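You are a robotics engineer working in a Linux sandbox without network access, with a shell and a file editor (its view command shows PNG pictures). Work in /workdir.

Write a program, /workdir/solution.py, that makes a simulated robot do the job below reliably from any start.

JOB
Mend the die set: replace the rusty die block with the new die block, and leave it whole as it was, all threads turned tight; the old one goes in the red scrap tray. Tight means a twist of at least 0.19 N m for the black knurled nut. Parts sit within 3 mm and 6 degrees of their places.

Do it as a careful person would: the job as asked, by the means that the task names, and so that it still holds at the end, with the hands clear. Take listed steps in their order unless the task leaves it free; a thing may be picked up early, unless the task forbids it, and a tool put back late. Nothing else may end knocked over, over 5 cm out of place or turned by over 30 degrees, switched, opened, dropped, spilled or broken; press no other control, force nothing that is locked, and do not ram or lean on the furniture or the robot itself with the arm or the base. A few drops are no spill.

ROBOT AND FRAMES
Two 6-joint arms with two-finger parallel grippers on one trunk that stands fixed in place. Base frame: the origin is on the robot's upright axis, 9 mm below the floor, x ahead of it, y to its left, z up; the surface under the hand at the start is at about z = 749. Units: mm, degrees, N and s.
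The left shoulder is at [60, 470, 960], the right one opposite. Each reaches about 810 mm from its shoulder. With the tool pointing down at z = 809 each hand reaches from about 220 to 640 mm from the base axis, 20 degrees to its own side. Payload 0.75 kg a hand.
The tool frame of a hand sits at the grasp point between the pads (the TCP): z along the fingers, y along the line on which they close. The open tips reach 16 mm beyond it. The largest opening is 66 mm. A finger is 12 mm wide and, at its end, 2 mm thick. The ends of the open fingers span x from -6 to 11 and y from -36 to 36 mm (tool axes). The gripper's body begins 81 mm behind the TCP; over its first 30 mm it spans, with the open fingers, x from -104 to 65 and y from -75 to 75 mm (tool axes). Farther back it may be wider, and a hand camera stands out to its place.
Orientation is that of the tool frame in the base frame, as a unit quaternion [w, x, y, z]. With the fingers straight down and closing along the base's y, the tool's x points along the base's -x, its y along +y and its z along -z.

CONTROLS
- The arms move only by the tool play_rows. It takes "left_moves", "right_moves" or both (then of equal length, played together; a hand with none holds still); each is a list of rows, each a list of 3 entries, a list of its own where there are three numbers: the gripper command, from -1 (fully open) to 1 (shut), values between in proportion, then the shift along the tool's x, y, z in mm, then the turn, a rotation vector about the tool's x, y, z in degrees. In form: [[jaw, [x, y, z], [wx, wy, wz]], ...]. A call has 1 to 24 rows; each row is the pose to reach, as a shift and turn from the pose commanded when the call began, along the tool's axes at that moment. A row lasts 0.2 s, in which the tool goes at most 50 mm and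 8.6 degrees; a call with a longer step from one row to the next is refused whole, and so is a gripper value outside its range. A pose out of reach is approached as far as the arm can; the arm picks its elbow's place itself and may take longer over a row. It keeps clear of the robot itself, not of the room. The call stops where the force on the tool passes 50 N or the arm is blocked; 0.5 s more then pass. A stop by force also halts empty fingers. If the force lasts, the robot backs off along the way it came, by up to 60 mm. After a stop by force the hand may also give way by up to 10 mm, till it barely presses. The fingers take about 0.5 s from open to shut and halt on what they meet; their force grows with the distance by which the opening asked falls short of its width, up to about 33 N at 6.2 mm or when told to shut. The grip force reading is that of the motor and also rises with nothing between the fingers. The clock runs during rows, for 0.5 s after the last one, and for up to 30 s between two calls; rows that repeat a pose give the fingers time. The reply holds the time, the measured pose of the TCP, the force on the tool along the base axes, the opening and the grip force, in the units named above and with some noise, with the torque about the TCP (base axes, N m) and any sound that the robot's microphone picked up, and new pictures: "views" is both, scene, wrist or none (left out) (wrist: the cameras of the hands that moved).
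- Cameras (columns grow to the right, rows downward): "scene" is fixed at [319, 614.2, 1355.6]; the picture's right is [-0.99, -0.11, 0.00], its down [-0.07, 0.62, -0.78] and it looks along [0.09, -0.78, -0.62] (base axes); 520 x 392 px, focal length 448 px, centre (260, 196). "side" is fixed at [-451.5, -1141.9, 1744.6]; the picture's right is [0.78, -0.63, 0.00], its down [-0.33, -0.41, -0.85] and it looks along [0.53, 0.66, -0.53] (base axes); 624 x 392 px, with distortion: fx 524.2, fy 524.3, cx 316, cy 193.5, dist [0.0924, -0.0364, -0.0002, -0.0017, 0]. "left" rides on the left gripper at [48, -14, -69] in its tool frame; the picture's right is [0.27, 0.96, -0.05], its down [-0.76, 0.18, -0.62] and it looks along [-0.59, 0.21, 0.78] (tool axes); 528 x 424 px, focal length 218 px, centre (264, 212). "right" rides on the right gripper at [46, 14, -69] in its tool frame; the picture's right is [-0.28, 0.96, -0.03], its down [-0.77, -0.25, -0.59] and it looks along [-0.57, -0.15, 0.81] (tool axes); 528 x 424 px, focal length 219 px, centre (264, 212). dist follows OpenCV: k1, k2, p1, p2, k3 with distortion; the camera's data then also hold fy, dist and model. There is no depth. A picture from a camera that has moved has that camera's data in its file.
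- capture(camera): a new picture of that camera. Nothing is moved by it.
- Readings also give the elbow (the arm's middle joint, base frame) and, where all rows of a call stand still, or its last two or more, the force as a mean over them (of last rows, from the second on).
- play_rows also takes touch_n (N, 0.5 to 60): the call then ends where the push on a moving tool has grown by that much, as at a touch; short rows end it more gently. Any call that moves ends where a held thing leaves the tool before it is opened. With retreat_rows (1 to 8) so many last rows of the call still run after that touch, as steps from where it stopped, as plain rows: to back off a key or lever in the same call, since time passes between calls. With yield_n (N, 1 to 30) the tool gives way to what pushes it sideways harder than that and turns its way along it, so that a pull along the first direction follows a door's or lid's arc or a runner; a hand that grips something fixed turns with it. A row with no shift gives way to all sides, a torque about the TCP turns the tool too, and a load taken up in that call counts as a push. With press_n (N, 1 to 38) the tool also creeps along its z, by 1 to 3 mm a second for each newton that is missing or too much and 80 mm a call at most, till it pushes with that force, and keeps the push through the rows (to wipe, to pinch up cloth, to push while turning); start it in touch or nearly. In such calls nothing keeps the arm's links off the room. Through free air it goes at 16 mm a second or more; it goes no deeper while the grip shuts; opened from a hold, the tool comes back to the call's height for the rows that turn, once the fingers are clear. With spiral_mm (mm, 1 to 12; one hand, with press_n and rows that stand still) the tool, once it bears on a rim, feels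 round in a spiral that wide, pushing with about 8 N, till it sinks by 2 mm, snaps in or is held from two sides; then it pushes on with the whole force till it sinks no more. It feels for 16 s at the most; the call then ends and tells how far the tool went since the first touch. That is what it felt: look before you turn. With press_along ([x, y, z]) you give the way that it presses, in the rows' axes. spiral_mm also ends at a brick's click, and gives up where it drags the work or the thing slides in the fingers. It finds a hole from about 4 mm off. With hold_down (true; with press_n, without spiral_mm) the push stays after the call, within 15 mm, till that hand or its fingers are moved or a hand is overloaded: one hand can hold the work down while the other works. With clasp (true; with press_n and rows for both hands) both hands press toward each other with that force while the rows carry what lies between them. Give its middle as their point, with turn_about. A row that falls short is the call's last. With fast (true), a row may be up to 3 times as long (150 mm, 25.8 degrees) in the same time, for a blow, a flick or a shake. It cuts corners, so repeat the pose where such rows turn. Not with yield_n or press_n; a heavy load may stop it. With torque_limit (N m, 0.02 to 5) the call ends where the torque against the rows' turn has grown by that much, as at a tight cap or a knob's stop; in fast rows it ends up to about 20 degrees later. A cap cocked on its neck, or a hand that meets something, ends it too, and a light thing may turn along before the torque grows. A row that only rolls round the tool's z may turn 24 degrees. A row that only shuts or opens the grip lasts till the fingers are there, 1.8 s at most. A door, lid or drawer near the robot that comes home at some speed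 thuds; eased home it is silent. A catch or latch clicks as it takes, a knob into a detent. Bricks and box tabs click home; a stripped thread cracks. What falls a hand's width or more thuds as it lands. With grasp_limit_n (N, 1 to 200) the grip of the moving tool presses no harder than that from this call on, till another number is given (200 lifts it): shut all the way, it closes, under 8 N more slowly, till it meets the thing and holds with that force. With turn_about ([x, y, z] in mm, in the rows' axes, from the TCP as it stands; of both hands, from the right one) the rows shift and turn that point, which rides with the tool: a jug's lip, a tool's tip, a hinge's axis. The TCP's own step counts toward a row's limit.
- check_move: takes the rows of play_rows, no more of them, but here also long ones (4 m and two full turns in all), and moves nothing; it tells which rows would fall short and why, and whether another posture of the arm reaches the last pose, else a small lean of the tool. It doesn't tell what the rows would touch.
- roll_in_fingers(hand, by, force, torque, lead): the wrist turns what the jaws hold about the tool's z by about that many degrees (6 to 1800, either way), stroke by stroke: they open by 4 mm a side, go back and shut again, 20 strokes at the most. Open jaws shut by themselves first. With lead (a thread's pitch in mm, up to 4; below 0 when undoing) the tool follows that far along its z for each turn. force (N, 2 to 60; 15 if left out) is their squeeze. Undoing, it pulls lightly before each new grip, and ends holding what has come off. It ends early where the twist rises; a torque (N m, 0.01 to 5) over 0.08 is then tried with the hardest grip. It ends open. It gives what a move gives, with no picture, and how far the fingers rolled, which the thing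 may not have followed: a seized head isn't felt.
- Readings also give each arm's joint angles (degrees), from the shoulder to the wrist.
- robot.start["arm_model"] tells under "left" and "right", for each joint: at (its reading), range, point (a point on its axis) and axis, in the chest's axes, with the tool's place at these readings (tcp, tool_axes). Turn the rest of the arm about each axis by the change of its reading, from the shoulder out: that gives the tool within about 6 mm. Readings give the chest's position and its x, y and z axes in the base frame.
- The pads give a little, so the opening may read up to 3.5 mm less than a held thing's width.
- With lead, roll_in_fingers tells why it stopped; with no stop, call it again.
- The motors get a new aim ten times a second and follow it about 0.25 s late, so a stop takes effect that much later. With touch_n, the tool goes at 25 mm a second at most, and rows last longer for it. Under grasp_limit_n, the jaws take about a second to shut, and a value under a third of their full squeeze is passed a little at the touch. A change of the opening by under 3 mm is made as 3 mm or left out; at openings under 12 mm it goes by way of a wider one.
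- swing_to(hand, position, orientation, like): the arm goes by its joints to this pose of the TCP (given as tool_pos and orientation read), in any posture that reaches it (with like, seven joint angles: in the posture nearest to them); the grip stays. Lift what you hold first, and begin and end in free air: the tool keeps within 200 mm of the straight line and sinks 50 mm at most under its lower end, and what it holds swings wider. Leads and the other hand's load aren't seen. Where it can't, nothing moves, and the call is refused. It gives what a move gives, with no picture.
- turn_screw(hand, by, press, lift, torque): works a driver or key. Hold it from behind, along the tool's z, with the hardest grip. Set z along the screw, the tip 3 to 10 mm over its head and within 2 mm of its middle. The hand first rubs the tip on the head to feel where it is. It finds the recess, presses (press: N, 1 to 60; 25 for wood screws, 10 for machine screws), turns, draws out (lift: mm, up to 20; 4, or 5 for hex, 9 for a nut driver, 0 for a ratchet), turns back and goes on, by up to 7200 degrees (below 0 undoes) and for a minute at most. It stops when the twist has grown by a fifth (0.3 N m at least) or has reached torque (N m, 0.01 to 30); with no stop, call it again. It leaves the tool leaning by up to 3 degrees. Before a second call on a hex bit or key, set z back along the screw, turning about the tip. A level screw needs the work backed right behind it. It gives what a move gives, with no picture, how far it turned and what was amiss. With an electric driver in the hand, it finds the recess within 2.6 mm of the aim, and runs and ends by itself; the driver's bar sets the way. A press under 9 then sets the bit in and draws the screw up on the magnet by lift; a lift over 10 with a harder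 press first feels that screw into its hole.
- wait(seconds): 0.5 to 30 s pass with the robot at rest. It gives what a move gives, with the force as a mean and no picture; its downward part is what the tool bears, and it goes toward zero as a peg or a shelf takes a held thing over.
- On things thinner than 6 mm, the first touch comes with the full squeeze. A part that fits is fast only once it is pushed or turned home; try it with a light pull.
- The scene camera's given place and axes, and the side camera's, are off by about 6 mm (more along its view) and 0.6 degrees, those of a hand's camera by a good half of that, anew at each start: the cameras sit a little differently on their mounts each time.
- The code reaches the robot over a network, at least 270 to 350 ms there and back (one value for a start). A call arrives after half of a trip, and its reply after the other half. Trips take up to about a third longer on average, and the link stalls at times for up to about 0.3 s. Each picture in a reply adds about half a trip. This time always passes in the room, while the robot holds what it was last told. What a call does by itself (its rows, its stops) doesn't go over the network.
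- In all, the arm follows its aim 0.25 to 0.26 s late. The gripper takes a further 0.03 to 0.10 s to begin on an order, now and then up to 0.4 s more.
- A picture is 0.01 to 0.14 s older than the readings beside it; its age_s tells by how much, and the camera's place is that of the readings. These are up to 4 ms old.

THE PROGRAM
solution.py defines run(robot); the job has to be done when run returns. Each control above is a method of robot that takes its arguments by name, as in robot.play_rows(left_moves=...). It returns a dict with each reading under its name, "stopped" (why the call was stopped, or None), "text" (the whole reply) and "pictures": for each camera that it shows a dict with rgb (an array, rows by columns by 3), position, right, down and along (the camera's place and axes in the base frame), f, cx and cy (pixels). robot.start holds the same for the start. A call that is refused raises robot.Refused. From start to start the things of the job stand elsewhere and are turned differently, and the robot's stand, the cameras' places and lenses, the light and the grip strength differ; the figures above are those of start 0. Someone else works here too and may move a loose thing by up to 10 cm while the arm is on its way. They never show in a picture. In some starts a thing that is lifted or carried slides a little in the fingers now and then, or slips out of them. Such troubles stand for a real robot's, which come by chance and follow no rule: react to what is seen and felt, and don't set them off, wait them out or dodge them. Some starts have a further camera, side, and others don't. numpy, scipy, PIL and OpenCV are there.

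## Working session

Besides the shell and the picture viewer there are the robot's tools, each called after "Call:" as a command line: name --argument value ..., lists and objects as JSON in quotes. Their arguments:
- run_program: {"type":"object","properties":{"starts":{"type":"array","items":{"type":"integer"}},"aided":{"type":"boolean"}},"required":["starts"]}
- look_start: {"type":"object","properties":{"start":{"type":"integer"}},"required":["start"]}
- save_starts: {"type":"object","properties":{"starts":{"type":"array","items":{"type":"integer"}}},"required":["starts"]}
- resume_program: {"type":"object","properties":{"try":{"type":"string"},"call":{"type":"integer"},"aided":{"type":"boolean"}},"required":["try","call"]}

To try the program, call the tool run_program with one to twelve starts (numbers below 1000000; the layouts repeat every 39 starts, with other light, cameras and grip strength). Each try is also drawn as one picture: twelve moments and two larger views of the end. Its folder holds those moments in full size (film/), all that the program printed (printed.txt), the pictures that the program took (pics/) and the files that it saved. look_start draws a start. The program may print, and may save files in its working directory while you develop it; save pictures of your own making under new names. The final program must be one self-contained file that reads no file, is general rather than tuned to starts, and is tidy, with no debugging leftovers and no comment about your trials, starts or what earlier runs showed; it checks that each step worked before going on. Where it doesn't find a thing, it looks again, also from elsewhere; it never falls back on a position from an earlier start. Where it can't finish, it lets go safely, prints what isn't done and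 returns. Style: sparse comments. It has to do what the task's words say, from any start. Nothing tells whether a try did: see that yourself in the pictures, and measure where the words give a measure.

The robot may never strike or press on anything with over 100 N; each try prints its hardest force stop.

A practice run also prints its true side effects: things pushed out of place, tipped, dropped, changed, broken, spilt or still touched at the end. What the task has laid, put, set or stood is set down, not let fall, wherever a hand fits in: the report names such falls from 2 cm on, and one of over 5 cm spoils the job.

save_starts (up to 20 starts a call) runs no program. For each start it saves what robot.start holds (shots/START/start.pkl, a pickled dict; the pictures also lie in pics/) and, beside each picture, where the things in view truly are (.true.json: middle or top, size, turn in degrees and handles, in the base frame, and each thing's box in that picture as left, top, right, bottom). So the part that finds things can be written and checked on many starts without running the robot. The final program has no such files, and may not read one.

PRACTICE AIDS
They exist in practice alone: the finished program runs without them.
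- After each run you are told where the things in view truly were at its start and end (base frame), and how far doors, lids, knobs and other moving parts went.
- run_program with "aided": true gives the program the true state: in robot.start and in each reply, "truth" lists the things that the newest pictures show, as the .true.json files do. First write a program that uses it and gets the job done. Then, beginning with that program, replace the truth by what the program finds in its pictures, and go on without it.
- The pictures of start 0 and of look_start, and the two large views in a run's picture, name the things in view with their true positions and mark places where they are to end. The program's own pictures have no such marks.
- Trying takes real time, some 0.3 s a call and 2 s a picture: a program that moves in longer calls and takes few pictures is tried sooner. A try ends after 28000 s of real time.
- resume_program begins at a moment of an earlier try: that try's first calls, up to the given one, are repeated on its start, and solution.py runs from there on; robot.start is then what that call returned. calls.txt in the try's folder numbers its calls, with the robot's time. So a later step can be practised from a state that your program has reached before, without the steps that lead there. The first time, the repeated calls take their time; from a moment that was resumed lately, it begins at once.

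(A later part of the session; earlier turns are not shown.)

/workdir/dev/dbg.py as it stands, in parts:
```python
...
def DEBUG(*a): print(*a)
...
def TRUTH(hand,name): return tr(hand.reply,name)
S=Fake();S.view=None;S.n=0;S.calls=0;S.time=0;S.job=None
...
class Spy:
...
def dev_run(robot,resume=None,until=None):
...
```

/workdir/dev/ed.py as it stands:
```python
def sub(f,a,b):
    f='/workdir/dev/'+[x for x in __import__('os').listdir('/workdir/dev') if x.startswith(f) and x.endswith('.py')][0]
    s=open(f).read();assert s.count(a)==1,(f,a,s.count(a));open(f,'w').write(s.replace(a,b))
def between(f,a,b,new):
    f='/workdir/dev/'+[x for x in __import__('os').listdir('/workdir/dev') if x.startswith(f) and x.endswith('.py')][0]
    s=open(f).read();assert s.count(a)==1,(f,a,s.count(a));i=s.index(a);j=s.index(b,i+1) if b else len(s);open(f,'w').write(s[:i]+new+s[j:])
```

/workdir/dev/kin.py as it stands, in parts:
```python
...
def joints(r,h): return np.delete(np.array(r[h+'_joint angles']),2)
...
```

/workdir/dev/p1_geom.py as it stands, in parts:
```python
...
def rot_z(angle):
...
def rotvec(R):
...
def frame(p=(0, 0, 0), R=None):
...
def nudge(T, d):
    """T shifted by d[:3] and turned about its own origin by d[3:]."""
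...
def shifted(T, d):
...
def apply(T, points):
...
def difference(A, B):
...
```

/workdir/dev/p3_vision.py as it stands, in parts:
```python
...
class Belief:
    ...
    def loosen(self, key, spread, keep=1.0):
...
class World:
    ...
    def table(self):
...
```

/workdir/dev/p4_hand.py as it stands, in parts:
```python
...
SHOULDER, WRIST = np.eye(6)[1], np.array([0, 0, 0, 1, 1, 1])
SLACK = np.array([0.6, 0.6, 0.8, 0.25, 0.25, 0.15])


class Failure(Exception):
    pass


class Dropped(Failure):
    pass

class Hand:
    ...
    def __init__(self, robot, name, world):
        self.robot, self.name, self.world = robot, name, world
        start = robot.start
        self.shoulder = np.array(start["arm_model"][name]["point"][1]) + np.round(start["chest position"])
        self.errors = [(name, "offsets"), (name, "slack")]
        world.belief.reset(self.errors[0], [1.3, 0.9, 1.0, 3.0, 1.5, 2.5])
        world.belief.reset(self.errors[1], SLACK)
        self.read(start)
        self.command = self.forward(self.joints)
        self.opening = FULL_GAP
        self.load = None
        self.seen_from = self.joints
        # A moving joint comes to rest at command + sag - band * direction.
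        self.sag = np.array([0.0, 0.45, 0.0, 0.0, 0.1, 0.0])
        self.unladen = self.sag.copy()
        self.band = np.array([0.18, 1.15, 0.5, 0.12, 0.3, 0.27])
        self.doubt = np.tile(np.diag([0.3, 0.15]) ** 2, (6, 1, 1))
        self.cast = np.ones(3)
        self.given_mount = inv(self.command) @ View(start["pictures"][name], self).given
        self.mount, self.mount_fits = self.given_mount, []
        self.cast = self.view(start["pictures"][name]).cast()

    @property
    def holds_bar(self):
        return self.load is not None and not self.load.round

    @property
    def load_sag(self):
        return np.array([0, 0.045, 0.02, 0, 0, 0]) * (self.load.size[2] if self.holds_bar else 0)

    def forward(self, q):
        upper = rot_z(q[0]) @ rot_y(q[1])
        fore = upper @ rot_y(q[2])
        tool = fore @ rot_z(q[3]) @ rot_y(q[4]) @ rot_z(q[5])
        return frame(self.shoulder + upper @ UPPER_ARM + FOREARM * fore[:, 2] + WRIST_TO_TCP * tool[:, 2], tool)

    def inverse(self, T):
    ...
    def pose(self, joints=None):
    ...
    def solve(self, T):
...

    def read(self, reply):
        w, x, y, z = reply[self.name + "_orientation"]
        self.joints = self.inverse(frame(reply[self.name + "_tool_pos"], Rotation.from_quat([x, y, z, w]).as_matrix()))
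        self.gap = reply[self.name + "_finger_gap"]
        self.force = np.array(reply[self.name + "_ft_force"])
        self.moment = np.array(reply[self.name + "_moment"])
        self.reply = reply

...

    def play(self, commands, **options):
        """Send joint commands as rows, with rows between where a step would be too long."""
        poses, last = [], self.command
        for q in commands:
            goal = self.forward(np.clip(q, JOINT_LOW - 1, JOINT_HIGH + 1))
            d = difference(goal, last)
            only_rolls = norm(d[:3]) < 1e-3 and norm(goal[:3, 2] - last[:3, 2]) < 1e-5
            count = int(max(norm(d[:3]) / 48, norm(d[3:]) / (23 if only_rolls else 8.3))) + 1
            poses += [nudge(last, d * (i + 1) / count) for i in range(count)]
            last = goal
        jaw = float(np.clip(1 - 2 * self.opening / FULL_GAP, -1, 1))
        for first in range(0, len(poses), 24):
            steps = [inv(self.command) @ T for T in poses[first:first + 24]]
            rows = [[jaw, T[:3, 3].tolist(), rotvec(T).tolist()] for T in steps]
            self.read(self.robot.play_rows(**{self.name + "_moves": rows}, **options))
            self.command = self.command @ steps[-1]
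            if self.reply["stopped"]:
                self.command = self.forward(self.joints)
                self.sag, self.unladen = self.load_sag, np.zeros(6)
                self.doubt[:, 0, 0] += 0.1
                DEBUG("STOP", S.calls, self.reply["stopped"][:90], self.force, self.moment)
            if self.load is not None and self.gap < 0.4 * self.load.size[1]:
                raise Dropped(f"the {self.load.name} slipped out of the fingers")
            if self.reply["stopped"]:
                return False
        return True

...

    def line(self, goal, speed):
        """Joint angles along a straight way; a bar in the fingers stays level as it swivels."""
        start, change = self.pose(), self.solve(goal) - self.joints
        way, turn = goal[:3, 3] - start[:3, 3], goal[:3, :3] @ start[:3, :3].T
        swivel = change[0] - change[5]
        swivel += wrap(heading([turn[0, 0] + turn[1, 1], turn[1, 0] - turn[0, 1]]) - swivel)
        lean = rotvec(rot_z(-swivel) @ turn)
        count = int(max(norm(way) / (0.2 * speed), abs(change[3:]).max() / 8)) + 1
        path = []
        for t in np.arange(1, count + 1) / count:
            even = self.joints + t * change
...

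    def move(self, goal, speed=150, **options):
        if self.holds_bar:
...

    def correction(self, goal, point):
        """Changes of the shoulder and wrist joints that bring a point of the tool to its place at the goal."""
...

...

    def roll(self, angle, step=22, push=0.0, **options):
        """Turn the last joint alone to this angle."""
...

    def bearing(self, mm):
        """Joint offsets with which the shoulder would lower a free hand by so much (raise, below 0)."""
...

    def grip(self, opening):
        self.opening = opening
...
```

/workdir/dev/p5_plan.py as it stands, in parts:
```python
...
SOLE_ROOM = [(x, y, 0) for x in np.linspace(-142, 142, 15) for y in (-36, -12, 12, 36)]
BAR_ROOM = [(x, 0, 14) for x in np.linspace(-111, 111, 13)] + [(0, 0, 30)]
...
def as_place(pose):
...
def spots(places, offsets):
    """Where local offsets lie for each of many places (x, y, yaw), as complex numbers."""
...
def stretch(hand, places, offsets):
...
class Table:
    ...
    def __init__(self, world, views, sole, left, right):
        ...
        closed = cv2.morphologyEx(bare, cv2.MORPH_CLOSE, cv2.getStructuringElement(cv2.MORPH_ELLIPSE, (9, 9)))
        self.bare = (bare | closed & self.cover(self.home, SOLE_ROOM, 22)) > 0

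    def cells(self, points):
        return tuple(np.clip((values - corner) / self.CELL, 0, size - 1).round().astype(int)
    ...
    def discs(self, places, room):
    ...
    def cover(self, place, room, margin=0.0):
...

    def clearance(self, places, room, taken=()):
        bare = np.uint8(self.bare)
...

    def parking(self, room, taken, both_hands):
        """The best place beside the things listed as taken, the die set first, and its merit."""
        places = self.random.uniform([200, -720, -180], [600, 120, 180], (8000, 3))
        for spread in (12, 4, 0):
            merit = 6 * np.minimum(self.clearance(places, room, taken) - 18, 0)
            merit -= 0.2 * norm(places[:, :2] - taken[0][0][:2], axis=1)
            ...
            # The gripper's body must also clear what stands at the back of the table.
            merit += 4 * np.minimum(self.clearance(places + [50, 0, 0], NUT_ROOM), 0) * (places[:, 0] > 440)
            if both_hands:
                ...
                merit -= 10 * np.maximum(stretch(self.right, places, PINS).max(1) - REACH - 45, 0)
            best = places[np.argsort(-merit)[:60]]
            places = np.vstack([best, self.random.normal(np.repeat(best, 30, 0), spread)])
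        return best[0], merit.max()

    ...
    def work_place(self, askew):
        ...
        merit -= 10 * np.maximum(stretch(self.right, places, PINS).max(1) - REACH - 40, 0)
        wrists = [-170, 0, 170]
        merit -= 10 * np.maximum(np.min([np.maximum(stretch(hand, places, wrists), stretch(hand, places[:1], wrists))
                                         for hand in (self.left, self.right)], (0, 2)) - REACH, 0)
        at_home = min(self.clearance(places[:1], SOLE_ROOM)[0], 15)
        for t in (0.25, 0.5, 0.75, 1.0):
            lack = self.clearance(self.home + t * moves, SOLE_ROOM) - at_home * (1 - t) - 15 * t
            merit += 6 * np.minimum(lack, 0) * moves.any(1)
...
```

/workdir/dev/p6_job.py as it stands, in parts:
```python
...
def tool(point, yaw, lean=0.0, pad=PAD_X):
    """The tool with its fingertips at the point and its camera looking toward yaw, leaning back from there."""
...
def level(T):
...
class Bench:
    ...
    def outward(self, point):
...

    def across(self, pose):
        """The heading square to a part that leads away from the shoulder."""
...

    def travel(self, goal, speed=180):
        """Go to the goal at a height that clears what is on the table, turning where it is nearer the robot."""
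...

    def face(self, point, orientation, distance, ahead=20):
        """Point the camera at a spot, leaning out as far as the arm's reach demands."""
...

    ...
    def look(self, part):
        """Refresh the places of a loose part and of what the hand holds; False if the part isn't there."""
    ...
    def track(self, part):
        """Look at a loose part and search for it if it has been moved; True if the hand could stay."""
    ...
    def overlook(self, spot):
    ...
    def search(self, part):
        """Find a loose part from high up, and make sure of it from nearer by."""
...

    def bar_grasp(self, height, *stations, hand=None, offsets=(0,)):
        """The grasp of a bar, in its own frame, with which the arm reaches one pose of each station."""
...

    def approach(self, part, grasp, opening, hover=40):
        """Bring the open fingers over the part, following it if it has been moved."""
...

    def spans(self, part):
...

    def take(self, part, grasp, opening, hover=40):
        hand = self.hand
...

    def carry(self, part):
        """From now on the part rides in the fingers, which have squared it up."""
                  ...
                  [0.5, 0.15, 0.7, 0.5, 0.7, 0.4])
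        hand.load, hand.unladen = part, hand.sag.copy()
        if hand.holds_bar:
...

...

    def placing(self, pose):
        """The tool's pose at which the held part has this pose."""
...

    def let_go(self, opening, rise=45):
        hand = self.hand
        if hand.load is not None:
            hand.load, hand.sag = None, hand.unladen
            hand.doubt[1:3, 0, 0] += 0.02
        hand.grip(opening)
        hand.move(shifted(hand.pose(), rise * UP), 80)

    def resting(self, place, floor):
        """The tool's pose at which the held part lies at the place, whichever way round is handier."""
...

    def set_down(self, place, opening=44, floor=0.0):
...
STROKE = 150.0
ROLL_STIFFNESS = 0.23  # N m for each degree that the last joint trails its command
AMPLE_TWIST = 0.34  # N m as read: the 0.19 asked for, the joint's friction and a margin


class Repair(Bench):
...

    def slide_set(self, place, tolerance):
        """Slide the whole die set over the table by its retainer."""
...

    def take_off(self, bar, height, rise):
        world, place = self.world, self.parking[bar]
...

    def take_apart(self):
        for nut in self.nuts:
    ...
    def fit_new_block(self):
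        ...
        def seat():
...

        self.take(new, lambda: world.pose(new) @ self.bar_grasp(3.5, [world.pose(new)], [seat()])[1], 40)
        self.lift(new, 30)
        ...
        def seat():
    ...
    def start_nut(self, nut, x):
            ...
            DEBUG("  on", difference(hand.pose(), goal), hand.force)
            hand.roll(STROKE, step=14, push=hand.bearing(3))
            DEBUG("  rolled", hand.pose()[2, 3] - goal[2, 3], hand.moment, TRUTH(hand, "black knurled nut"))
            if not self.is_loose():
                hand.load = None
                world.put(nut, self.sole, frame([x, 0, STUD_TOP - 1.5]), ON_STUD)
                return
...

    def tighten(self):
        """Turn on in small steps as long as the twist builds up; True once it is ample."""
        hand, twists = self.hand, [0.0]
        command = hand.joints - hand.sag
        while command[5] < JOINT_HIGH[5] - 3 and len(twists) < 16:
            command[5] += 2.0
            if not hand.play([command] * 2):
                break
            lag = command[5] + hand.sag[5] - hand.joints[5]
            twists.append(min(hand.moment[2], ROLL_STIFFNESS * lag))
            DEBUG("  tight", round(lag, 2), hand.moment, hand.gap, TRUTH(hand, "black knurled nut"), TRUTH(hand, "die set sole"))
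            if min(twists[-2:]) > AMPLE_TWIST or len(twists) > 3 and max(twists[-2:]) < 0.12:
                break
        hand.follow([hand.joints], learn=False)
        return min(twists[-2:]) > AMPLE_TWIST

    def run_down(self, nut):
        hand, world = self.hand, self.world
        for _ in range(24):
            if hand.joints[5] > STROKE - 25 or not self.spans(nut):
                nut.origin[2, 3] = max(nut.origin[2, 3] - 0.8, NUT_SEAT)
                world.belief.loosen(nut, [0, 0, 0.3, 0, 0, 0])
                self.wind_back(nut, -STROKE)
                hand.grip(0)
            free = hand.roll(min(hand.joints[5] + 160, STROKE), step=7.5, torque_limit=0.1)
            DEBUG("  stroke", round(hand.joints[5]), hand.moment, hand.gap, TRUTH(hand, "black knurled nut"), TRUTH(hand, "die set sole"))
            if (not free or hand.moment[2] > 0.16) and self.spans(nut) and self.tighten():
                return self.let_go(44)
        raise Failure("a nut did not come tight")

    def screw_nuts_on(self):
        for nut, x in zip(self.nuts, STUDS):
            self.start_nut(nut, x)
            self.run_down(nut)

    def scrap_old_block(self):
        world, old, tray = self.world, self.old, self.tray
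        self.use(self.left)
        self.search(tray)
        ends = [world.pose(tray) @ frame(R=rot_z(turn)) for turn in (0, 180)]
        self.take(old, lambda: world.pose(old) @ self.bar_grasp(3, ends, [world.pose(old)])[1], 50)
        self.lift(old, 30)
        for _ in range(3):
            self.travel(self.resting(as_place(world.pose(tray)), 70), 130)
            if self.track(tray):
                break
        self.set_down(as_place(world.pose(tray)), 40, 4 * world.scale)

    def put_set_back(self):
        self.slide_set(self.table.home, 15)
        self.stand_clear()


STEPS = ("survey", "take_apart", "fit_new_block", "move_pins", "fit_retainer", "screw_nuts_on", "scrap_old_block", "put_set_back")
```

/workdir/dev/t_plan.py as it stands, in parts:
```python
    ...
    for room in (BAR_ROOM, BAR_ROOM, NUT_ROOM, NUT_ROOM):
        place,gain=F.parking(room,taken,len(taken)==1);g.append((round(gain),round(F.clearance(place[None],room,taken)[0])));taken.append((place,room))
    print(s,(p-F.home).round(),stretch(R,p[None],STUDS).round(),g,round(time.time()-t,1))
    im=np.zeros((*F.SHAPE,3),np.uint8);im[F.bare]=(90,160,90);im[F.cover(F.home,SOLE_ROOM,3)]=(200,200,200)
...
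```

```bash
cd /workdir/dev && python3 - <<'E'
from ed import *
# ---- Hand
sub('p4','''SLACK = np.array([0.6, 0.6, 0.8, 0.25, 0.25, 0.15])
''','''SLACK = np.array([0.6, 0.6, 0.8, 0.25, 0.25, 0.15])
OWN_SAG = np.array([0.0, 0.45, 0.0, 0.0, 0.1, 0.0])
LIFTING_REACH = 495.0  # not far beyond it the shoulder is too weak to raise a die block


def leverage(wrist, tool):
    """The reach of an upright tool that loads the shoulder as much as these level distances do."""
    return 0.57 * wrist + 0.43 * tool
''')
sub('p4','''        self.sag = np.array([0.0, 0.45, 0.0, 0.0, 0.1, 0.0])
        self.unladen = self.sag.copy()
''','''        self.sag = OWN_SAG.copy()
''')
between('p4','''    @property
    def load_sag''','''    def forward''','''    def bear(self, load):
        self.load = load
        self.sag = OWN_SAG + np.array([0, 0.075, 0.035, 0, 0, 0]) * (load.size[2] if self.holds_bar else 0)
        self.doubt[1:5, 0, 0] += [0.2, 0.1, 0.04, 0.08] if self.holds_bar else 0.02

''')
sub('p4','''    def read(self, reply):''','''    def overreach(self, T):
        reaches = norm((apply(T, [-WRIST_TO_TCP * UP, 0 * UP]) - self.shoulder)[:, :2], axis=1)
        return max(leverage(*reaches) - LIFTING_REACH, 0)

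    def read(self, reply):''')
between('p4','''    def play(self''','''    def line(self''','''    def play(self, commands, fast=False):
        """Send joint commands as rows, with rows between where a step would be too long; False if stopped."""
        poses, last = [], self.command
        for q in commands:
            goal = self.forward(q)
            d = difference(goal, last)
            count = int(max(norm(d[:3]) / 48, norm(d[3:]) / (25 if fast else 8.3))) + 1
            poses += [nudge(last, d * (i + 1) / count) for i in range(count)]
            last = goal
        jaw = float(np.clip(1 - 2 * self.opening / FULL_GAP, -1, 1))
        for first in range(0, len(poses), 24):
            steps = [inv(self.command) @ T for T in poses[first:first + 24]]
            rows = [[jaw, T[:3, 3].round(4).tolist(), rotvec(T).round(5).tolist()] for T in steps]
            self.read(self.robot.play_rows(**{self.name + "_moves": rows}, fast=fast))
            self.command = poses[first + len(steps) - 1]
            if self.reply["stopped"]:
                self.command = self.forward(self.joints - OWN_SAG)
                self.bear(self.load)
                self.doubt[:, 0, 0] += 0.5
                DEBUG("STOP", S.calls, self.reply["stopped"][:90], self.force, self.moment)
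            if self.load is not None and self.gap < 0.4 * self.load.size[1]:
                raise Dropped(f"the {self.load.name} slipped out of the fingers")
            if self.reply["stopped"]:
                return False
        return True

    def follow(self, path, rest=1, push=0.0, learn=True, fast=False):
        """Lead the joints along a path, ahead of it by what friction holds back."""
        before, at, way, commands = self.joints, self.joints, np.zeros(6), []
        for q in np.clip(path, JOINT_LOW, JOINT_HIGH):
            moving = abs(q - at) > 0.04
            way = np.where(moving, np.sign(q - at), way)
            at = np.where(moving, q, at)
            commands.append(at + way * self.band - self.sag + push)
        done = self.play(commands + commands[-1:] * rest, fast)
        if done and learn:
            self.learn(way, abs(self.joints - before), self.joints - at)
        return done

    def learn(self, way, moved, miss):
        """Improve sag and band by how the joints missed their aims; a free hand's excess sag is a mistaken command."""
        self.doubt[:, 0, 0] += (norm(moved[:3]) / (70 if self.holds_bar else 200)) ** 2
        for j in range(6):
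            stuck = moved[j] < 0.15
            stalled = stuck and abs(miss[j]) > 1.2 and self.holds_bar
            if (way[j] or moved[j] > 0.3) and not stalled:
                h = np.array([1, -way[j]])
                self.doubt[j] += np.diag([0.04 + 0.4 * max(abs(miss[j]) - 0.5, 0), 0.01]) ** 2
                gain = self.doubt[j] @ h / (h @ self.doubt[j] @ h + (0.3 if stuck else 0.15) ** 2)
                self.doubt[j] -= np.outer(gain, h @ self.doubt[j])
                self.sag[j] += gain[0] * miss[j]
                self.band[j] += gain[1] * miss[j]
        if not self.holds_bar:
            self.command = self.forward(self.inverse(self.command) + self.sag - OWN_SAG)
            self.sag = OWN_SAG.copy()

''')
between('p4','''    def move(self''','''    def correction''','''    def move(self, goal, speed=150, learn=True):
        return self.follow(self.line(goal, speed), learn=learn)

''')
between('p4','''    def roll(self''','''    def bearing''','''    def roll(self, angle, pivot, step=22, push=0.0):
        """Turn the last joint to this angle while the wrist keeps a point of the tool in its place."""
        def offset(q):
            return (apply(self.forward(q), pivot) - apply(self.forward(self.joints), pivot))[:2]

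        J = np.stack([offset(self.joints + 0.01 * e) / 0.01 for e in np.eye(6)[3:5]], 1)
        path = np.linspace(self.joints, np.r_[self.joints[:5], angle], int(abs(angle - self.joints[5]) / step) + 2)[1:]
        for q in path:
            q[3:5] -= np.linalg.solve(J, offset(q))
        return self.follow(path, rest=0, push=push, learn=self.opening > 0, fast=True)

''')
between('p4','''    def grip(self''',None,'''    def relax(self):
        self.follow([self.joints], rest=0, learn=False)

    def grip(self, opening):
        self.opening = opening
        for _ in range(3):
            if self.play([self.inverse(self.command)] * 3) and self.gap > opening - 4:
                return
        raise Failure("the fingers do not move as told")


''')
# ---- planner
sub('p5','''    def parking(self, room''','''    def take_off(self, places, taken):
        """Where the left hand best slides a block from each place before it lifts it, and its leverage there."""
        def load(where):
            return leverage(stretch(self.left, where, [-85, 85]).min(1), stretch(self.left, where, [0])[:, 0])

        along = np.exp(1j * np.radians(places[:, 2]))
        inward = complex(*self.left.shoulder[:2]) - spots(places, [0])[:, 0]
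        best, least = places.copy(), load(places)
        needed = np.minimum(self.clearance(places, BAR_ROOM, taken) - 2, 6)
        for way in (along * np.sign((inward / along).real), inward / abs(inward), 1j + 0 * along):
            free = np.ones(len(places), bool)
            for distance in range(25, 180, 25):
                moved = places + distance * np.c_[way.real, way.imag, 0 * free]
                free &= self.clearance(moved, BAR_ROOM, taken) > needed
                better = free & (load(moved) < least) & (least > LIFTING_REACH - 25)
                best[better], least[better] = moved[better], load(moved)[better]
        return best, least

    def parking(self, room''')
sub('p5','''            best = places[np.argsort(-merit)[:60]]
''','''                places, merit = places[np.argsort(-merit)[:300]], -np.sort(-merit)[:300]
                merit -= 5 * np.maximum(self.take_off(places, taken)[1] - LIFTING_REACH, 0)
            best = places[np.argsort(-merit)[:60]]
''')
sub('p5','''        wrists = [-170, 0, 170]
''','''        merit -= 6 * np.maximum(stretch(self.right, places, [0])[:, 0] - LIFTING_REACH, 0)
        wrists = [-170, 0, 170]
''')
between('p5','''    def clearance''','''    def take_off''','''    def distances(self, taken=()):
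        """How far each cell is from all but bare table, with the listed places and their room taken."""
        bare = np.uint8(self.bare)
        for place, room in taken:
            bare[self.cover(place, room, 0 if room[0][2] else 8)] = 0
        return self.CELL * (cv2.distanceTransform(bare, cv2.DIST_L2, 5) - cv2.distanceTransform(1 - bare, cv2.DIST_L2, 5))

    def clearance(self, places, room, distances):
        cells, radii = self.discs(places, room)
        return (distances[cells] - radii).min(1)

''')
s=open('p5_plan.py').read()
s=s.replace("bare[self.cover(place, room, 0 if room[0][2] else 8)] = 0","bare[self.cover(place, room)] = 0")
s=s.replace("def take_off(self, places, taken)","def take_off(self, places, distances)").replace("BAR_ROOM, taken)","BAR_ROOM, distances)")
s=s.replace("self.clearance(places, room, taken)","self.clearance(places, room, distances)").replace("self.take_off(places, taken)","self.take_off(places, distances)")
s=s.replace("NUT_ROOM), 0) * (places","NUT_ROOM, self.empty), 0) * (places").replace("SOLE_ROOM)[0], 15)","SOLE_ROOM, self.empty)[0], 15)").replace("t * moves, SOLE_ROOM)","t * moves, SOLE_ROOM, self.empty)")
s=s.replace("(8000, 3))\n","(8000, 3))\n        distances = self.distances(taken)\n").replace("SOLE_ROOM, 22)) > 0\n","SOLE_ROOM, 22)) > 0\n        self.empty = self.distances()\n")
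open('p5_plan.py','w').write(s)
E
cat > /workdir/dev/exp.py <<'E'
from dbg import *
import dbg
def run(robot):
    robot=Spy(robot);job=Repair(robot);S.job=job
    job.use(job.right);job.overlook(LOOKOUTS[1]);job.search(job.new)
    job.left.robot=job.right.robot=None
    for v in job.views: v.rgb=None
    pickle.dump(job,open('survey.pkl','wb'))
E
sed -n 60,140p p5_plan.py | head -5
```

```text
        return self.cells(spots(places, room[:, 0] + 1j * room[:, 1])), room[:, 2]

    def cover(self, place, room, margin=0.0):
        (rows, columns), radii = self.discs(place[None], room)
        mask = np.zeros(self.SHAPE, np.uint8)
```

```bash
cd /workdir/dev && python3 - <<'E'
from ed import *
between('p6','''    def travel(self''','''    def face(self''','''    def go(self, goal, speed):
        hand = self.hand
        for pace in (speed, 50, 50):
            if hand.move(goal, pace) and norm(difference(goal, hand.pose())[:3]) < 20:
                return
            DEBUG("SHORT", S.calls, difference(goal, hand.pose()))
        raise Failure(f"the {hand.name} arm is held up")

    def travel(self, goal, speed=180):
        """Go to the goal at a height that clears what is on the table, turning where it is nearer the robot."""
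        hand, here = self.hand, self.hand.pose()
        far = difference(goal, here)
        if norm(far[:2]) > 15 or norm(far[3:]) > 10:
            height = self.world.table + TRAVEL_HEIGHT + 15 * hand.holds_bar
            start, end = (shifted(T, max(height - T[2, 3], 0) * UP) for T in (here, goal))
            stops = [start, end]
            if hand.holds_bar and max(start[0, 3], end[0, 3]) > 460 and abs(far[5]) > 20:
                back = np.array([max(start[0, 3], end[0, 3]) - 450, 0, 0])
                stops.insert(1, shifted(max(stops, key=lambda T: T[0, 3]), -back))
            for stop in stops:
                if min(norm(difference(stop, T)) for T in (hand.pose(), goal)) > 4:
                    self.go(stop, speed)
        self.go(goal, speed)

''')
between('p6','''    def bar_grasp(self''','''    def approach(self''','''    def bar_grasp(self, height, *stations, hand=None, offsets=(0,), heavy=False):
        """The grasp of a bar, in its own frame, with which the arm reaches one pose of each station, and its merit."""
        hand, options = hand or self.hand, []
        for x in offsets:
            for yaw in (0, 180):
                for lean in range(0, 31, 5):
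                    grasp = tool([x * self.world.scale, 0, height * self.world.scale + lean / 12], yaw, lean)
                    margin = min(max(hand.margin(T @ grasp) for T in poses) for poses in stations)
                    roll = abs(hand.solve(stations[-1][0] @ grasp)[5])
                    strain = heavy * sum(min(hand.overreach(T @ grasp) for T in poses) for poses in stations)
                    options.append((min(margin, 6) + 3 * min(margin - 1, 0) - strain / 12
                                    - lean / 20 - abs(x) / 60 - roll / 300, grasp))
        return max(options, key=lambda option: option[0])

''')
between('p6','''    def take(self''','''    def carry(self''','''    def settle(self, goal):
        """Bring the fingertips to the goal as nearly as friction allows; False if they stay at another height."""
        hand = self.hand
        for _ in range(4):
            miss = difference(goal, hand.pose())
            if norm(miss[:2]) > 3 or abs(miss[2]) > 1.5 or norm(miss[3:5]) > 1.2:
                hand.move(goal, 45)
        hand.aim(goal, tolerance=0.14)
        return abs(difference(goal, hand.pose())[2]) < 2.6

    def take(self, part, grasp, opening, hover=40):
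        hand = self.hand
        for _ in range(4):
            self.approach(part, grasp, opening, hover)
            goal = grasp()
            if self.settle(goal):
                hand.grip(0)
                DEBUG("take", part.name, difference(hand.pose(), goal), hand.gap)
                if self.spans(part):
                    return
                hand.grip(opening)
            DEBUG("RETAKE", difference(hand.pose(), goal))
        raise Failure(f"the fingers did not get hold of the {part.name}")

''')
between('p6','''        hand.load, hand.unladen = part''','''    def placing(self''','''        hand.bear(part)

    def lift(self, part, height):
        """Raise the part along its own upright, drawing it nearer if the shoulder is too weak."""
        hand = self.hand
        self.carry(part)
        up, top = self.world.pose(part)[:3, 2], hand.pose()[2, 3] + height
        for _ in range(5):
            start = hand.pose()
            hand.move(shifted(start, 22 * up), 40)
            if hand.pose()[2, 3] < start[2, 3] + 8:
                hand.move(shifted(start, 32 * up), 40)
            if hand.pose()[2, 3] > start[2, 3] + 8:
                if hand.pose()[2, 3] < top - 4:
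                    self.go(shifted(start, (top - start[2, 3]) * up), 40)
                return
            DEBUG("WEAK", hand.overreach(start))
            hand.move(shifted(start, -20 * rot_z(self.outward(start[:3, 3]))[:, 0]), 30, learn=False)
        raise Failure(f"the {part.name} could not be lifted")

''')
between('p6','''    def let_go(self''','''    def resting(self''','''    def let_go(self, opening, rise=45):
        hand = self.hand
        hand.bear(None)
        hand.relax()
        hand.grip(opening)
        hand.move(shifted(hand.pose(), rise * UP), 80)

''')
sub('p6','''ROLL_STIFFNESS = 0.23  # N m for each degree that the last joint trails its command
AMPLE_TWIST = 0.34  # N m as read: the 0.19 asked for, the joint's friction and a margin
''','''NUT_PIVOT = np.array([2.5, 0, TIP_Z])
ROLL_STIFFNESS = 0.2  # N m for each degree that the last joint trails its aim
ROLL_FRICTION = 0.06  # N m
ENOUGH_TWIST, AMPLE_TWIST = 0.27, 0.42  # N m, where 0.19 is asked for
''')
between('p6','''    def slide_set(self''','''    def take_apart(self''','''    def drag(self, part, there):
        """Slide what the fingers grip over the table."""
        hand, world = self.hand, self.world
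        held = inv(hand.pose()) @ world.pose(part)
        goal = there @ inv(held)
        hand.move(goal, 50, learn=False)
        lag = hand.solve(goal) - hand.joints
        hand.follow([hand.solve(goal)], rest=2, push=np.clip(lag * [1, 0, 1, 0, 0, 1], -5, 5), learn=False)
        DEBUG("slid", lag, difference(hand.pose(), goal), hand.force, hand.gap)
        hand.relax()
        moved = level(hand.pose() @ held)
        moved[2, 3] = 0
        world.put(part, None, moved, ON_TABLE)

    def slide_set(self, place, tolerance):
        """Slide the whole die set by its retainer, gripping it where it is far from its place."""
        world = self.world
        for attempt in range(4):
            here, there = world.pose(self.sole), self.on_table(place)
            misses = {x: norm(apply(there, [x, 0, 0]) - apply(here, [x, 0, 0])) for x in (0, -92, 92)}
            DEBUG("slide", difference(there, here), misses)
            if max(misses.values()) < tolerance:
                return
            offsets = [x for x in misses if not attempt or misses[x] > 0.4 * max(misses.values())]
            grasps = {hand: self.bar_grasp(RETAINER_SEAT - 4, [there], [here], hand=hand, offsets=offsets)
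                      for hand in (self.left, self.right)}
            hand = max(grasps, key=lambda hand: grasps[hand][0] + (hand is self.hand))
            merit, grasp = grasps[hand]
            if merit < -12:
                return
            self.use(hand)
            self.take(self.retainer, lambda: world.pose(self.sole) @ grasp, 50)
            self.drag(self.sole, there)
            self.let_go(50, 60)
            self.track(self.sole)
            tolerance = max(tolerance, 12)

    def nut_grasp(self, nut, roll):
        point = self.world.point(nut, 4.4 * UP)
        return tool(point, self.outward(point) - roll, pad=NUT_PIVOT[0])

    def is_loose(self):
        """Whether what the fingers hold follows a light pull."""
        hand, height = self.hand, self.hand.pose()[2, 3]
        for pull in (6, 9):
            hand.follow([hand.joints], push=hand.bearing(-pull), learn=False)
            rise = hand.pose()[2, 3] - height
            DEBUG("  rise", round(rise, 1), hand.force[2], hand.gap)
            if not 0.5 < rise < 2.2:
                break
        hand.relax()
        return rise > 2.2

    def regrip(self, nut, roll, travel):
        """Bring the fingers round a nut that has moved so far up its stud, and shut them for the next stroke."""
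        hand, world = self.hand, self.world
        nut.origin[2, 3] = np.clip(nut.origin[2, 3] + travel, NUT_SEAT, STUD_TOP)
        world.belief.loosen(nut, [0, 0, 0.3, 0, 0, 0])
        hand.grip(42)
        if hand.pose()[2, 3] < world.point(self.sole, NUT_SEAT * UP)[2] + TIP_Z + 1.5:
            DEBUG("LOW")
            self.settle(shifted(hand.pose(), 8 * UP))
        hand.roll(roll, NUT_PIVOT)
        if self.look(self.sole) and self.settle(self.nut_grasp(nut, roll)):
            hand.grip(0)
        if not self.spans(nut):
            hand.grip(44)
            self.take(nut, lambda: self.nut_grasp(nut, roll), 44, 30)

    def unscrew(self, nut):
        self.take(nut, lambda: self.nut_grasp(nut, STROKE), 44, 30)
        for _ in range(16):
            self.hand.roll(-STROKE, NUT_PIVOT)
            if self.spans(nut) and self.is_loose() and self.spans(nut):
                self.lift(nut, 15)
                return self.set_down(self.parking[nut])
            self.regrip(nut, STROKE, 0.8)
        raise Failure("a nut would not come off")

    def take_off(self, bar, height, rise):
        world, place = self.world, self.parking[bar]
        ends = [self.on_table(place + [0, 0, turn]) for turn in (0, 180)]
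        self.take(bar, lambda: world.pose(bar) @ self.bar_grasp(
            height, ends, [world.pose(bar)], heavy=bar is self.old)[1], 46)
        self.lift(bar, rise)
        self.look(self.sole)
        self.set_down(place)

''')
sub('p6','''    def across(self, pose):''','''    def on_table(self, place):
        return frame([*place[:2], self.world.table], rot_z(place[2]))

    def across(self, pose):''')
sub('p6',"self.bar_grasp(3.5, [world.pose(new)], [seat()])[1]","self.bar_grasp(3.5, [world.pose(new)], [seat()], heavy=True)[1]")
sub('p6',"hand.roll(STROKE, step=14, push=hand.bearing(3))","hand.roll(STROKE, point(), 14, hand.bearing(3))")
sub('p6',"                hand.load = None\n","                hand.bear(None)\n")
between('p6','''    def tighten(self''','''    def screw_nuts_on''','''    def tighten(self):
        """Turn on in small steps, bearing down so that the die set stays; True once the twist is enough."""
        hand, twists = self.hand, [0.0, 0.0]
        command = np.r_[(hand.joints - hand.sag)[:5], hand.inverse(hand.command)[5]]
        lowest = hand.pose()[2, 3] - 2
        for step in range(10):
            command[5] += 2.0
            if command[5] > JOINT_HIGH[5] or not hand.play([command + hand.bearing(min(8 + 3 * step, 25))] * 2):
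                break
            lag = command[5] + hand.sag[5] - hand.band[5] - hand.joints[5]
            twists.append(min(hand.moment[2] - ROLL_FRICTION, ROLL_STIFFNESS * lag) * (hand.pose()[2, 3] > lowest))
            DEBUG("  tight", round(lag, 2), hand.moment, hand.gap, round(hand.pose()[2, 3] - lowest, 1), TRUTH(hand, "black knurled nut"), TRUTH(hand, "die set sole"))
            if min(twists[-2:]) > AMPLE_TWIST or min(twists[-4:]) > ENOUGH_TWIST or step > 1 and max(twists[-2:]) < 0.07:
                break
        hand.relax()
        return min(twists[-2:]) > ENOUGH_TWIST

    def run_down(self, nut):
        """Spin the nut down its thread, in short turns once it may come to its seat."""
        hand, turned = self.hand, 0
        while turned < 3600:
            if hand.joints[5] > STROKE - 8 or not self.spans(nut):
                self.regrip(nut, -STROKE, -0.8)
            angle = 2 * STROKE if turned < 500 else 20
            hand.roll(min(hand.joints[5] + angle, STROKE), NUT_PIVOT, angle / 14 + 1 if turned < 500 else 11)
            turned += angle
            if hand.moment[2] > ROLL_FRICTION + 0.1 and self.spans(nut):
                DEBUG("  snug", turned, hand.moment, hand.gap, TRUTH(hand, "black knurled nut"), TRUTH(hand, "die set sole"))
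                if self.tighten():
                    return self.let_go(44)
        raise Failure("a nut did not come tight")

''')
between('p6','''    def scrap_old_block''','''    def put_set_back''','''    def scrap_old_block(self):
        world, old, tray = self.world, self.old, self.tray
        self.use(self.left)
        self.search(tray)
        ends = [world.pose(tray) @ frame(R=rot_z(turn)) for turn in (0, 180)]
        room = self.table.distances([(as_place(world.pose(self.sole)), SOLE_ROOM)])

        def nearer():
            return self.on_table(self.table.take_off(as_place(world.pose(old))[None], room)[0][0])

        self.take(old, lambda: world.pose(old) @ self.bar_grasp(3, ends, [nearer()], [world.pose(old)], heavy=True)[1], 50)
        DEBUG("nearer", difference(nearer(), world.pose(old)))
        if norm(difference(nearer(), world.pose(old))[:2]) > 5:
            self.drag(old, nearer())
        DEBUG("overreach", self.hand.overreach(self.hand.pose()))
        self.lift(old, 30)
        for _ in range(3):
            self.travel(self.resting(as_place(world.pose(tray)), 70), 130)
            if self.track(tray):
                break
        self.set_down(as_place(world.pose(tray)), 40, 4 * world.scale)

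''')
sub('p6',"self.slide_set(self.table.home, 15)","self.slide_set(self.table.home, 20)")
E
python3 - <<'E'
s=open('/workdir/dev/t_plan.py').read()
s=s.replace("F.clearance(place[None],room,taken)","F.clearance(place[None],room,F.distances(taken))").replace("round(time.time()-t,1))","round(time.time()-t,1),'lever',stretch(R,p[None],[0]).round(),F.take_off(taken[1][0][None],F.distances(taken[:1])))")
open('/workdir/dev/t_plan.py','w').write(s)
E
cd /workdir/dev && python3 t_plan.py
```

```text
0 [-84.  -0.  14.] [[550. 447.]] [(-53, 18), (-16, 18), (-22, 20), (-29, 18)] 1.7 lever [[498.]] (array([[286.44, -25.68,  92.31]]), array([500.74]))
5 [0. 0. 0.] [[486. 494.]] [(-20, 18), (-17, 18), (-31, 18), (-31, 18)] 1.7 lever [[487.]] (array([[380.09,  37.61, 142.1 ]]), array([491.63]))
7 [-68. -59.  -5.] [[540. 437.]] [(-17, 18), (-16, 19), (-27, 20), (-30, 18)] 1.7 lever [[488.]] (array([[ 350.74,   66.73, -104.94]]), array([469.25]))
8 [ -81. -109.  -52.] [[543. 457.]] [(-27, 17), (-16, 18), (-30, 18), (-68, 11)] 1.7 lever [[499.]] (array([[299.29,  40.49, -91.58]]), array([451.29]))
12 [-143.   -1.  -14.] [[541. 445.]] [(-79, 8), (-17, 18), (-30, 19), (-66, 18)] 1.6 lever [[493.]] (array([[281.09,  14.06,  88.32]]), array([464.78]))
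14 [-59. -91. -14.] [[549. 443.]] [(-16, 18), (-16, 18), (-29, 19), (-31, 19)] 1.7 lever [[496.]] (array([[ 281.85,   35.85, -106.44]]), array([454.69]))
20 [0. 0. 0.] [[547. 448.]] [(-17, 18), (-30, 20), (-36, 19), (-59, 16)] 1.7 lever [[497.]] (array([[361.57,  41.97,  82.92]]), array([489.75]))
26 [ -5. -17.  -3.] [[510. 479.]] [(-21, 18), (-16, 18), (-24, 18), (-29, 18)] 1.7 lever [[492.]] (array([[284.86,   6.42, -72.17]]), array([467.35]))
27 [ -8. -22.  17.] [[537. 456.]] [(-127, -1), (-17, 18), (-32, 20), (-40, 19)] 1.7 lever [[495.]] (array([[332.77,   6.34,  96.06]]), array([494.58]))
30 [ -46. -126.  -47.] [[523. 460.]] [(-146, -3), (-16, 19), (-32, 19), (-35, 19)] 1.7 lever [[490.]] (array([[320.18,  -3.38, -80.61]]), array([494.96]))
```

View /tmp/m.png

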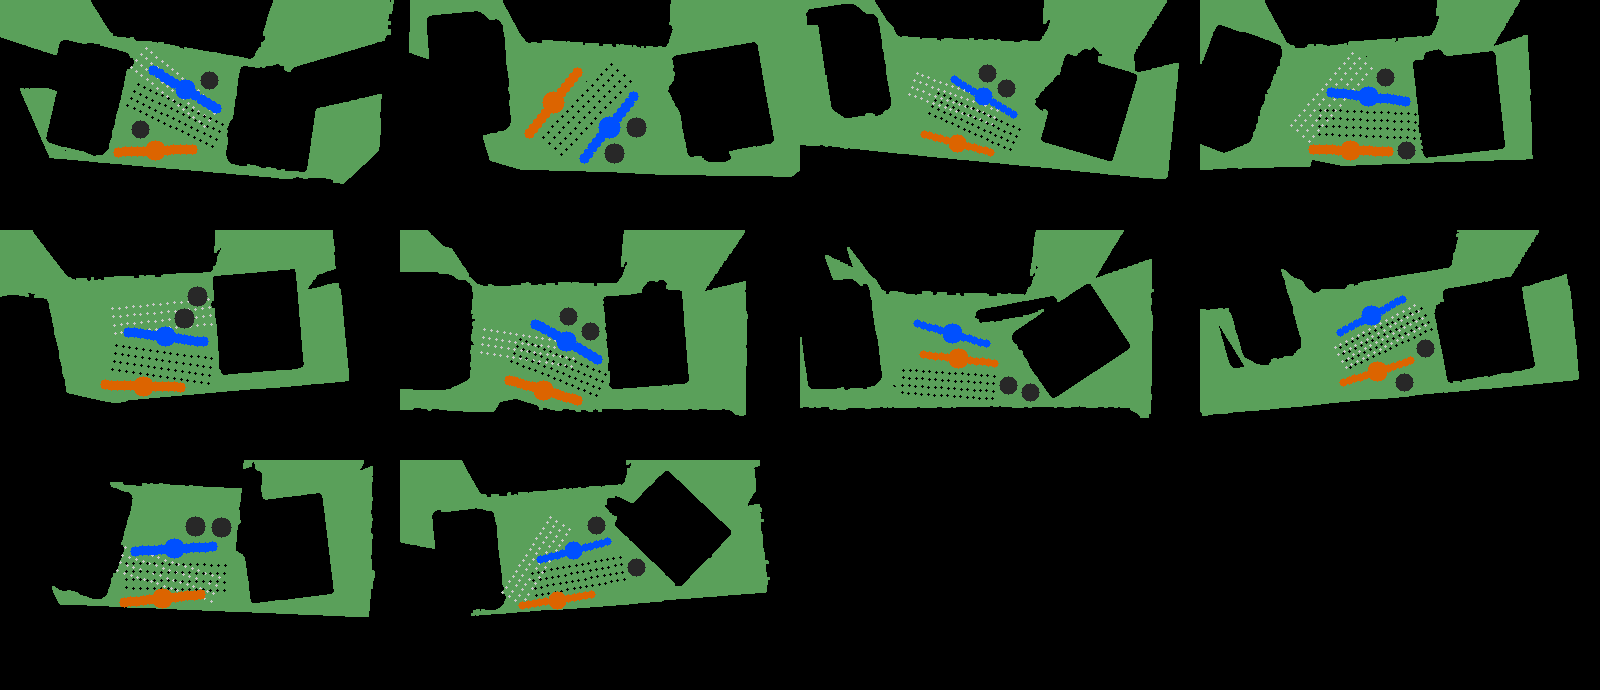

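```bash
cd /workdir/dev && python3 - <<'E'
from ed import *
sub('p5',"merit -= 5 * np.maximum(self.take_off(places, distances)[1] - LIFTING_REACH, 0)","merit -= 0.1 * np.maximum(self.take_off(places, distances)[1] - LIFTING_REACH, 0) ** 2")
sub('p5',"merit -= 6 * np.maximum(stretch(self.right, places, [0])[:, 0] - LIFTING_REACH, 0)","merit -= 0.15 * np.maximum(stretch(self.right, places, [0])[:, 0] - LIFTING_REACH + 10, 0) ** 2")
E
python3 t_plan.py | cut -c1-170; python3 -m pyflakes --version; cd ..; cat > solution.py <<'E'
import sys; sys.path.insert(0,'/workdir/dev')
def run(robot):
    import dbg; dbg.dev_run(robot)
E
```

```text
0 [-69. -42. -40.] [[527. 434.]] [(-32, 29), (-25, 17), (-17, 18), (-27, 20)] 1.7 lever [[480.]] (array([[376.16,  29.98, -23.67]]), array([501.27]))
5 [0. 0. 0.] [[486. 494.]] [(-20, 18), (-17, 18), (-31, 18), (-31, 18)] 1.7 lever [[487.]] (array([[381.39,  37.65, 145.89]]), array([493.47]))
7 [-53. -81.  -4.] [[533. 432.]] [(-16, 19), (-16, 19), (-28, 18), (-36, 18)] 1.7 lever [[482.]] (array([[327.8 ,  59.15,  73.81]]), array([461.53]))
8 [ -81. -109.  -52.] [[543. 457.]] [(-27, 17), (-16, 18), (-30, 18), (-64, 12)] 1.7 lever [[499.]] (array([[301.59,  42.3 ,  87.19]]), array([451.64]))
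12 [-118.  -10.   -1.] [[541. 463.]] [(-43, 14), (-17, 18), (-30, 18), (-84, 9)] 1.7 lever [[501.]] (array([[289.19,  22.77,  89.1 ]]), array([460.83]))
14 [-59. -91. -14.] [[549. 443.]] [(-18, 19), (-16, 18), (-29, 19), (-31, 19)] 1.7 lever [[496.]] (array([[272.8 ,  13.24,  75.14]]), array([468.61]))
20 [0. 0. 0.] [[547. 448.]] [(-17, 18), (-30, 19), (-36, 18), (-59, 16)] 1.7 lever [[497.]] (array([[363.16,  44.25,  83.66]]), array([488.52]))
26 [-22. -17.   3.] [[493. 470.]] [(-20, 19), (-16, 18), (-26, 19), (-28, 19)] 1.8 lever [[479.]] (array([[365.7 ,  75.54, -56.37]]), array([450.76]))
27 [-16. -28.  13.] [[528. 444.]] [(-144, -4), (-17, 18), (-31, 20), (-41, 18)] 1.9 lever [[485.]] (array([[329.65,  27.88, -86.75]]), array([476.17]))
30 [ -23. -164.  -14.] [[481. 486.]] [(-43, 31), (-36, 16), (-21, 18), (-23, 19)] 1.8 lever [[481.]] (array([[390.97,  25.78, -38.39]]), array([507.43]))
python3.13: No module named pyflakes
```

Call:
run_program --starts '[1,8]' --aided true

```text
start 1: the program ran to its end; ended at 1224 s after 744 calls; force stops 0; side effects: none; picture: runs/022_start1/film.png
truly, at the start (base frame, mm): die set sole middle [444.0, -53.0, 777.0], turned -53.0 degrees; new die block middle [381.0, -412.0, 768.0], turned 4.0 degrees; blue retainer middle [444.0, -53.0, 797.0], turned -53.0 degrees; black knurled nut middle [409.0, -7.0, 810.0], turned 53.0 degrees; black knurled nut middle [480.0, -100.0, 811.0], turned 63.0 degrees; rusty die block middle [444.0, -53.0, 766.0], turned -53.0 degrees; red scrap tray top [490.0, 208.0, 751.0], turned -78.0 degrees; red scrap tray middle [490.0, 208.0, 766.0], turned -78.0 degrees
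truly, at the end (base frame, mm): die set sole middle [450.0, -62.0, 777.0], turned -55.0 degrees; new die block middle [450.0, -61.0, 766.0], turned -55.0 degrees; punch pin middle [450.0, -61.0, 775.0], turned -74.0 degrees; punch pin middle [516.0, -158.0, 775.0], turned -70.0 degrees; blue retainer middle [451.0, -61.0, 797.0], turned -56.0 degrees; black knurled nut middle [417.0, -14.0, 810.0], turned -149.0 degrees; black knurled nut middle [484.0, -110.0, 810.0], turned -32.0 degrees; rusty die block middle [492.0, 206.0, 760.0], turned 12.0 degrees; red scrap tray top [490.0, 208.0, 751.0], turned -78.0 degrees; spares board middle [490.0, -468.0, 758.0], turned -81.0 degrees; red scrap tray middle [490.0, 208.0, 766.0], turned -78.0 degrees

start 8: the program ran to its end; ended at 1259 s after 759 calls; force stops 0; side effects: none; picture: runs/022_start8/film.png
truly, at the start (base frame, mm): die set sole middle [440.0, 32.0, 778.0], turned -40.0 degrees; new die block middle [447.0, -297.0, 770.0], turned 11.0 degrees; punch pin middle [356.0, 102.0, 776.0], turned -40.0 degrees; punch pin middle [440.0, 32.0, 776.0], turned -40.0 degrees; punch pin middle [524.0, -38.0, 776.0], turned -40.0 degrees; blue retainer middle [440.0, 32.0, 796.0], turned -40.0 degrees; black knurled nut middle [398.0, 67.0, 808.0], turned -40.0 degrees; black knurled nut middle [482.0, -3.0, 808.0], turned -40.0 degrees; rusty die block middle [440.0, 32.0, 767.0], turned -40.0 degrees; red scrap tray top [457.0, 306.0, 753.0], turned -109.0 degrees; red scrap tray middle [457.0, 306.0, 767.0], turned -109.0 degrees; die set leaflet middle [710.0, -47.0, 882.0], turned -85.0 degrees; spares board middle [421.0, -350.0, 760.0], turned -83.0 degrees
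truly, at the end (base frame, mm): die set sole middle [439.0, 20.0, 778.0], turned -42.0 degrees; new die block middle [440.0, 20.0, 767.0], turned -42.0 degrees; punch pin middle [359.0, 93.0, 776.0], turned -71.0 degrees; punch pin middle [440.0, 20.0, 776.0], turned -57.0 degrees; punch pin middle [520.0, -54.0, 776.0], turned -51.0 degrees; blue retainer middle [440.0, 20.0, 796.0], turned -42.0 degrees; black knurled nut middle [399.0, 57.0, 808.0], turned 8.0 degrees; black knurled nut middle [480.0, -17.0, 808.0], turned 21.0 degrees; rusty die block middle [458.0, 300.0, 761.0], turned -20.0 degrees; red scrap tray top [457.0, 306.0, 753.0], turned -109.0 degrees; spares board middle [421.0, -350.0, 760.0], turned -83.0 degrees; red scrap tray middle [457.0, 306.0, 767.0], turned -109.0 degrees
```

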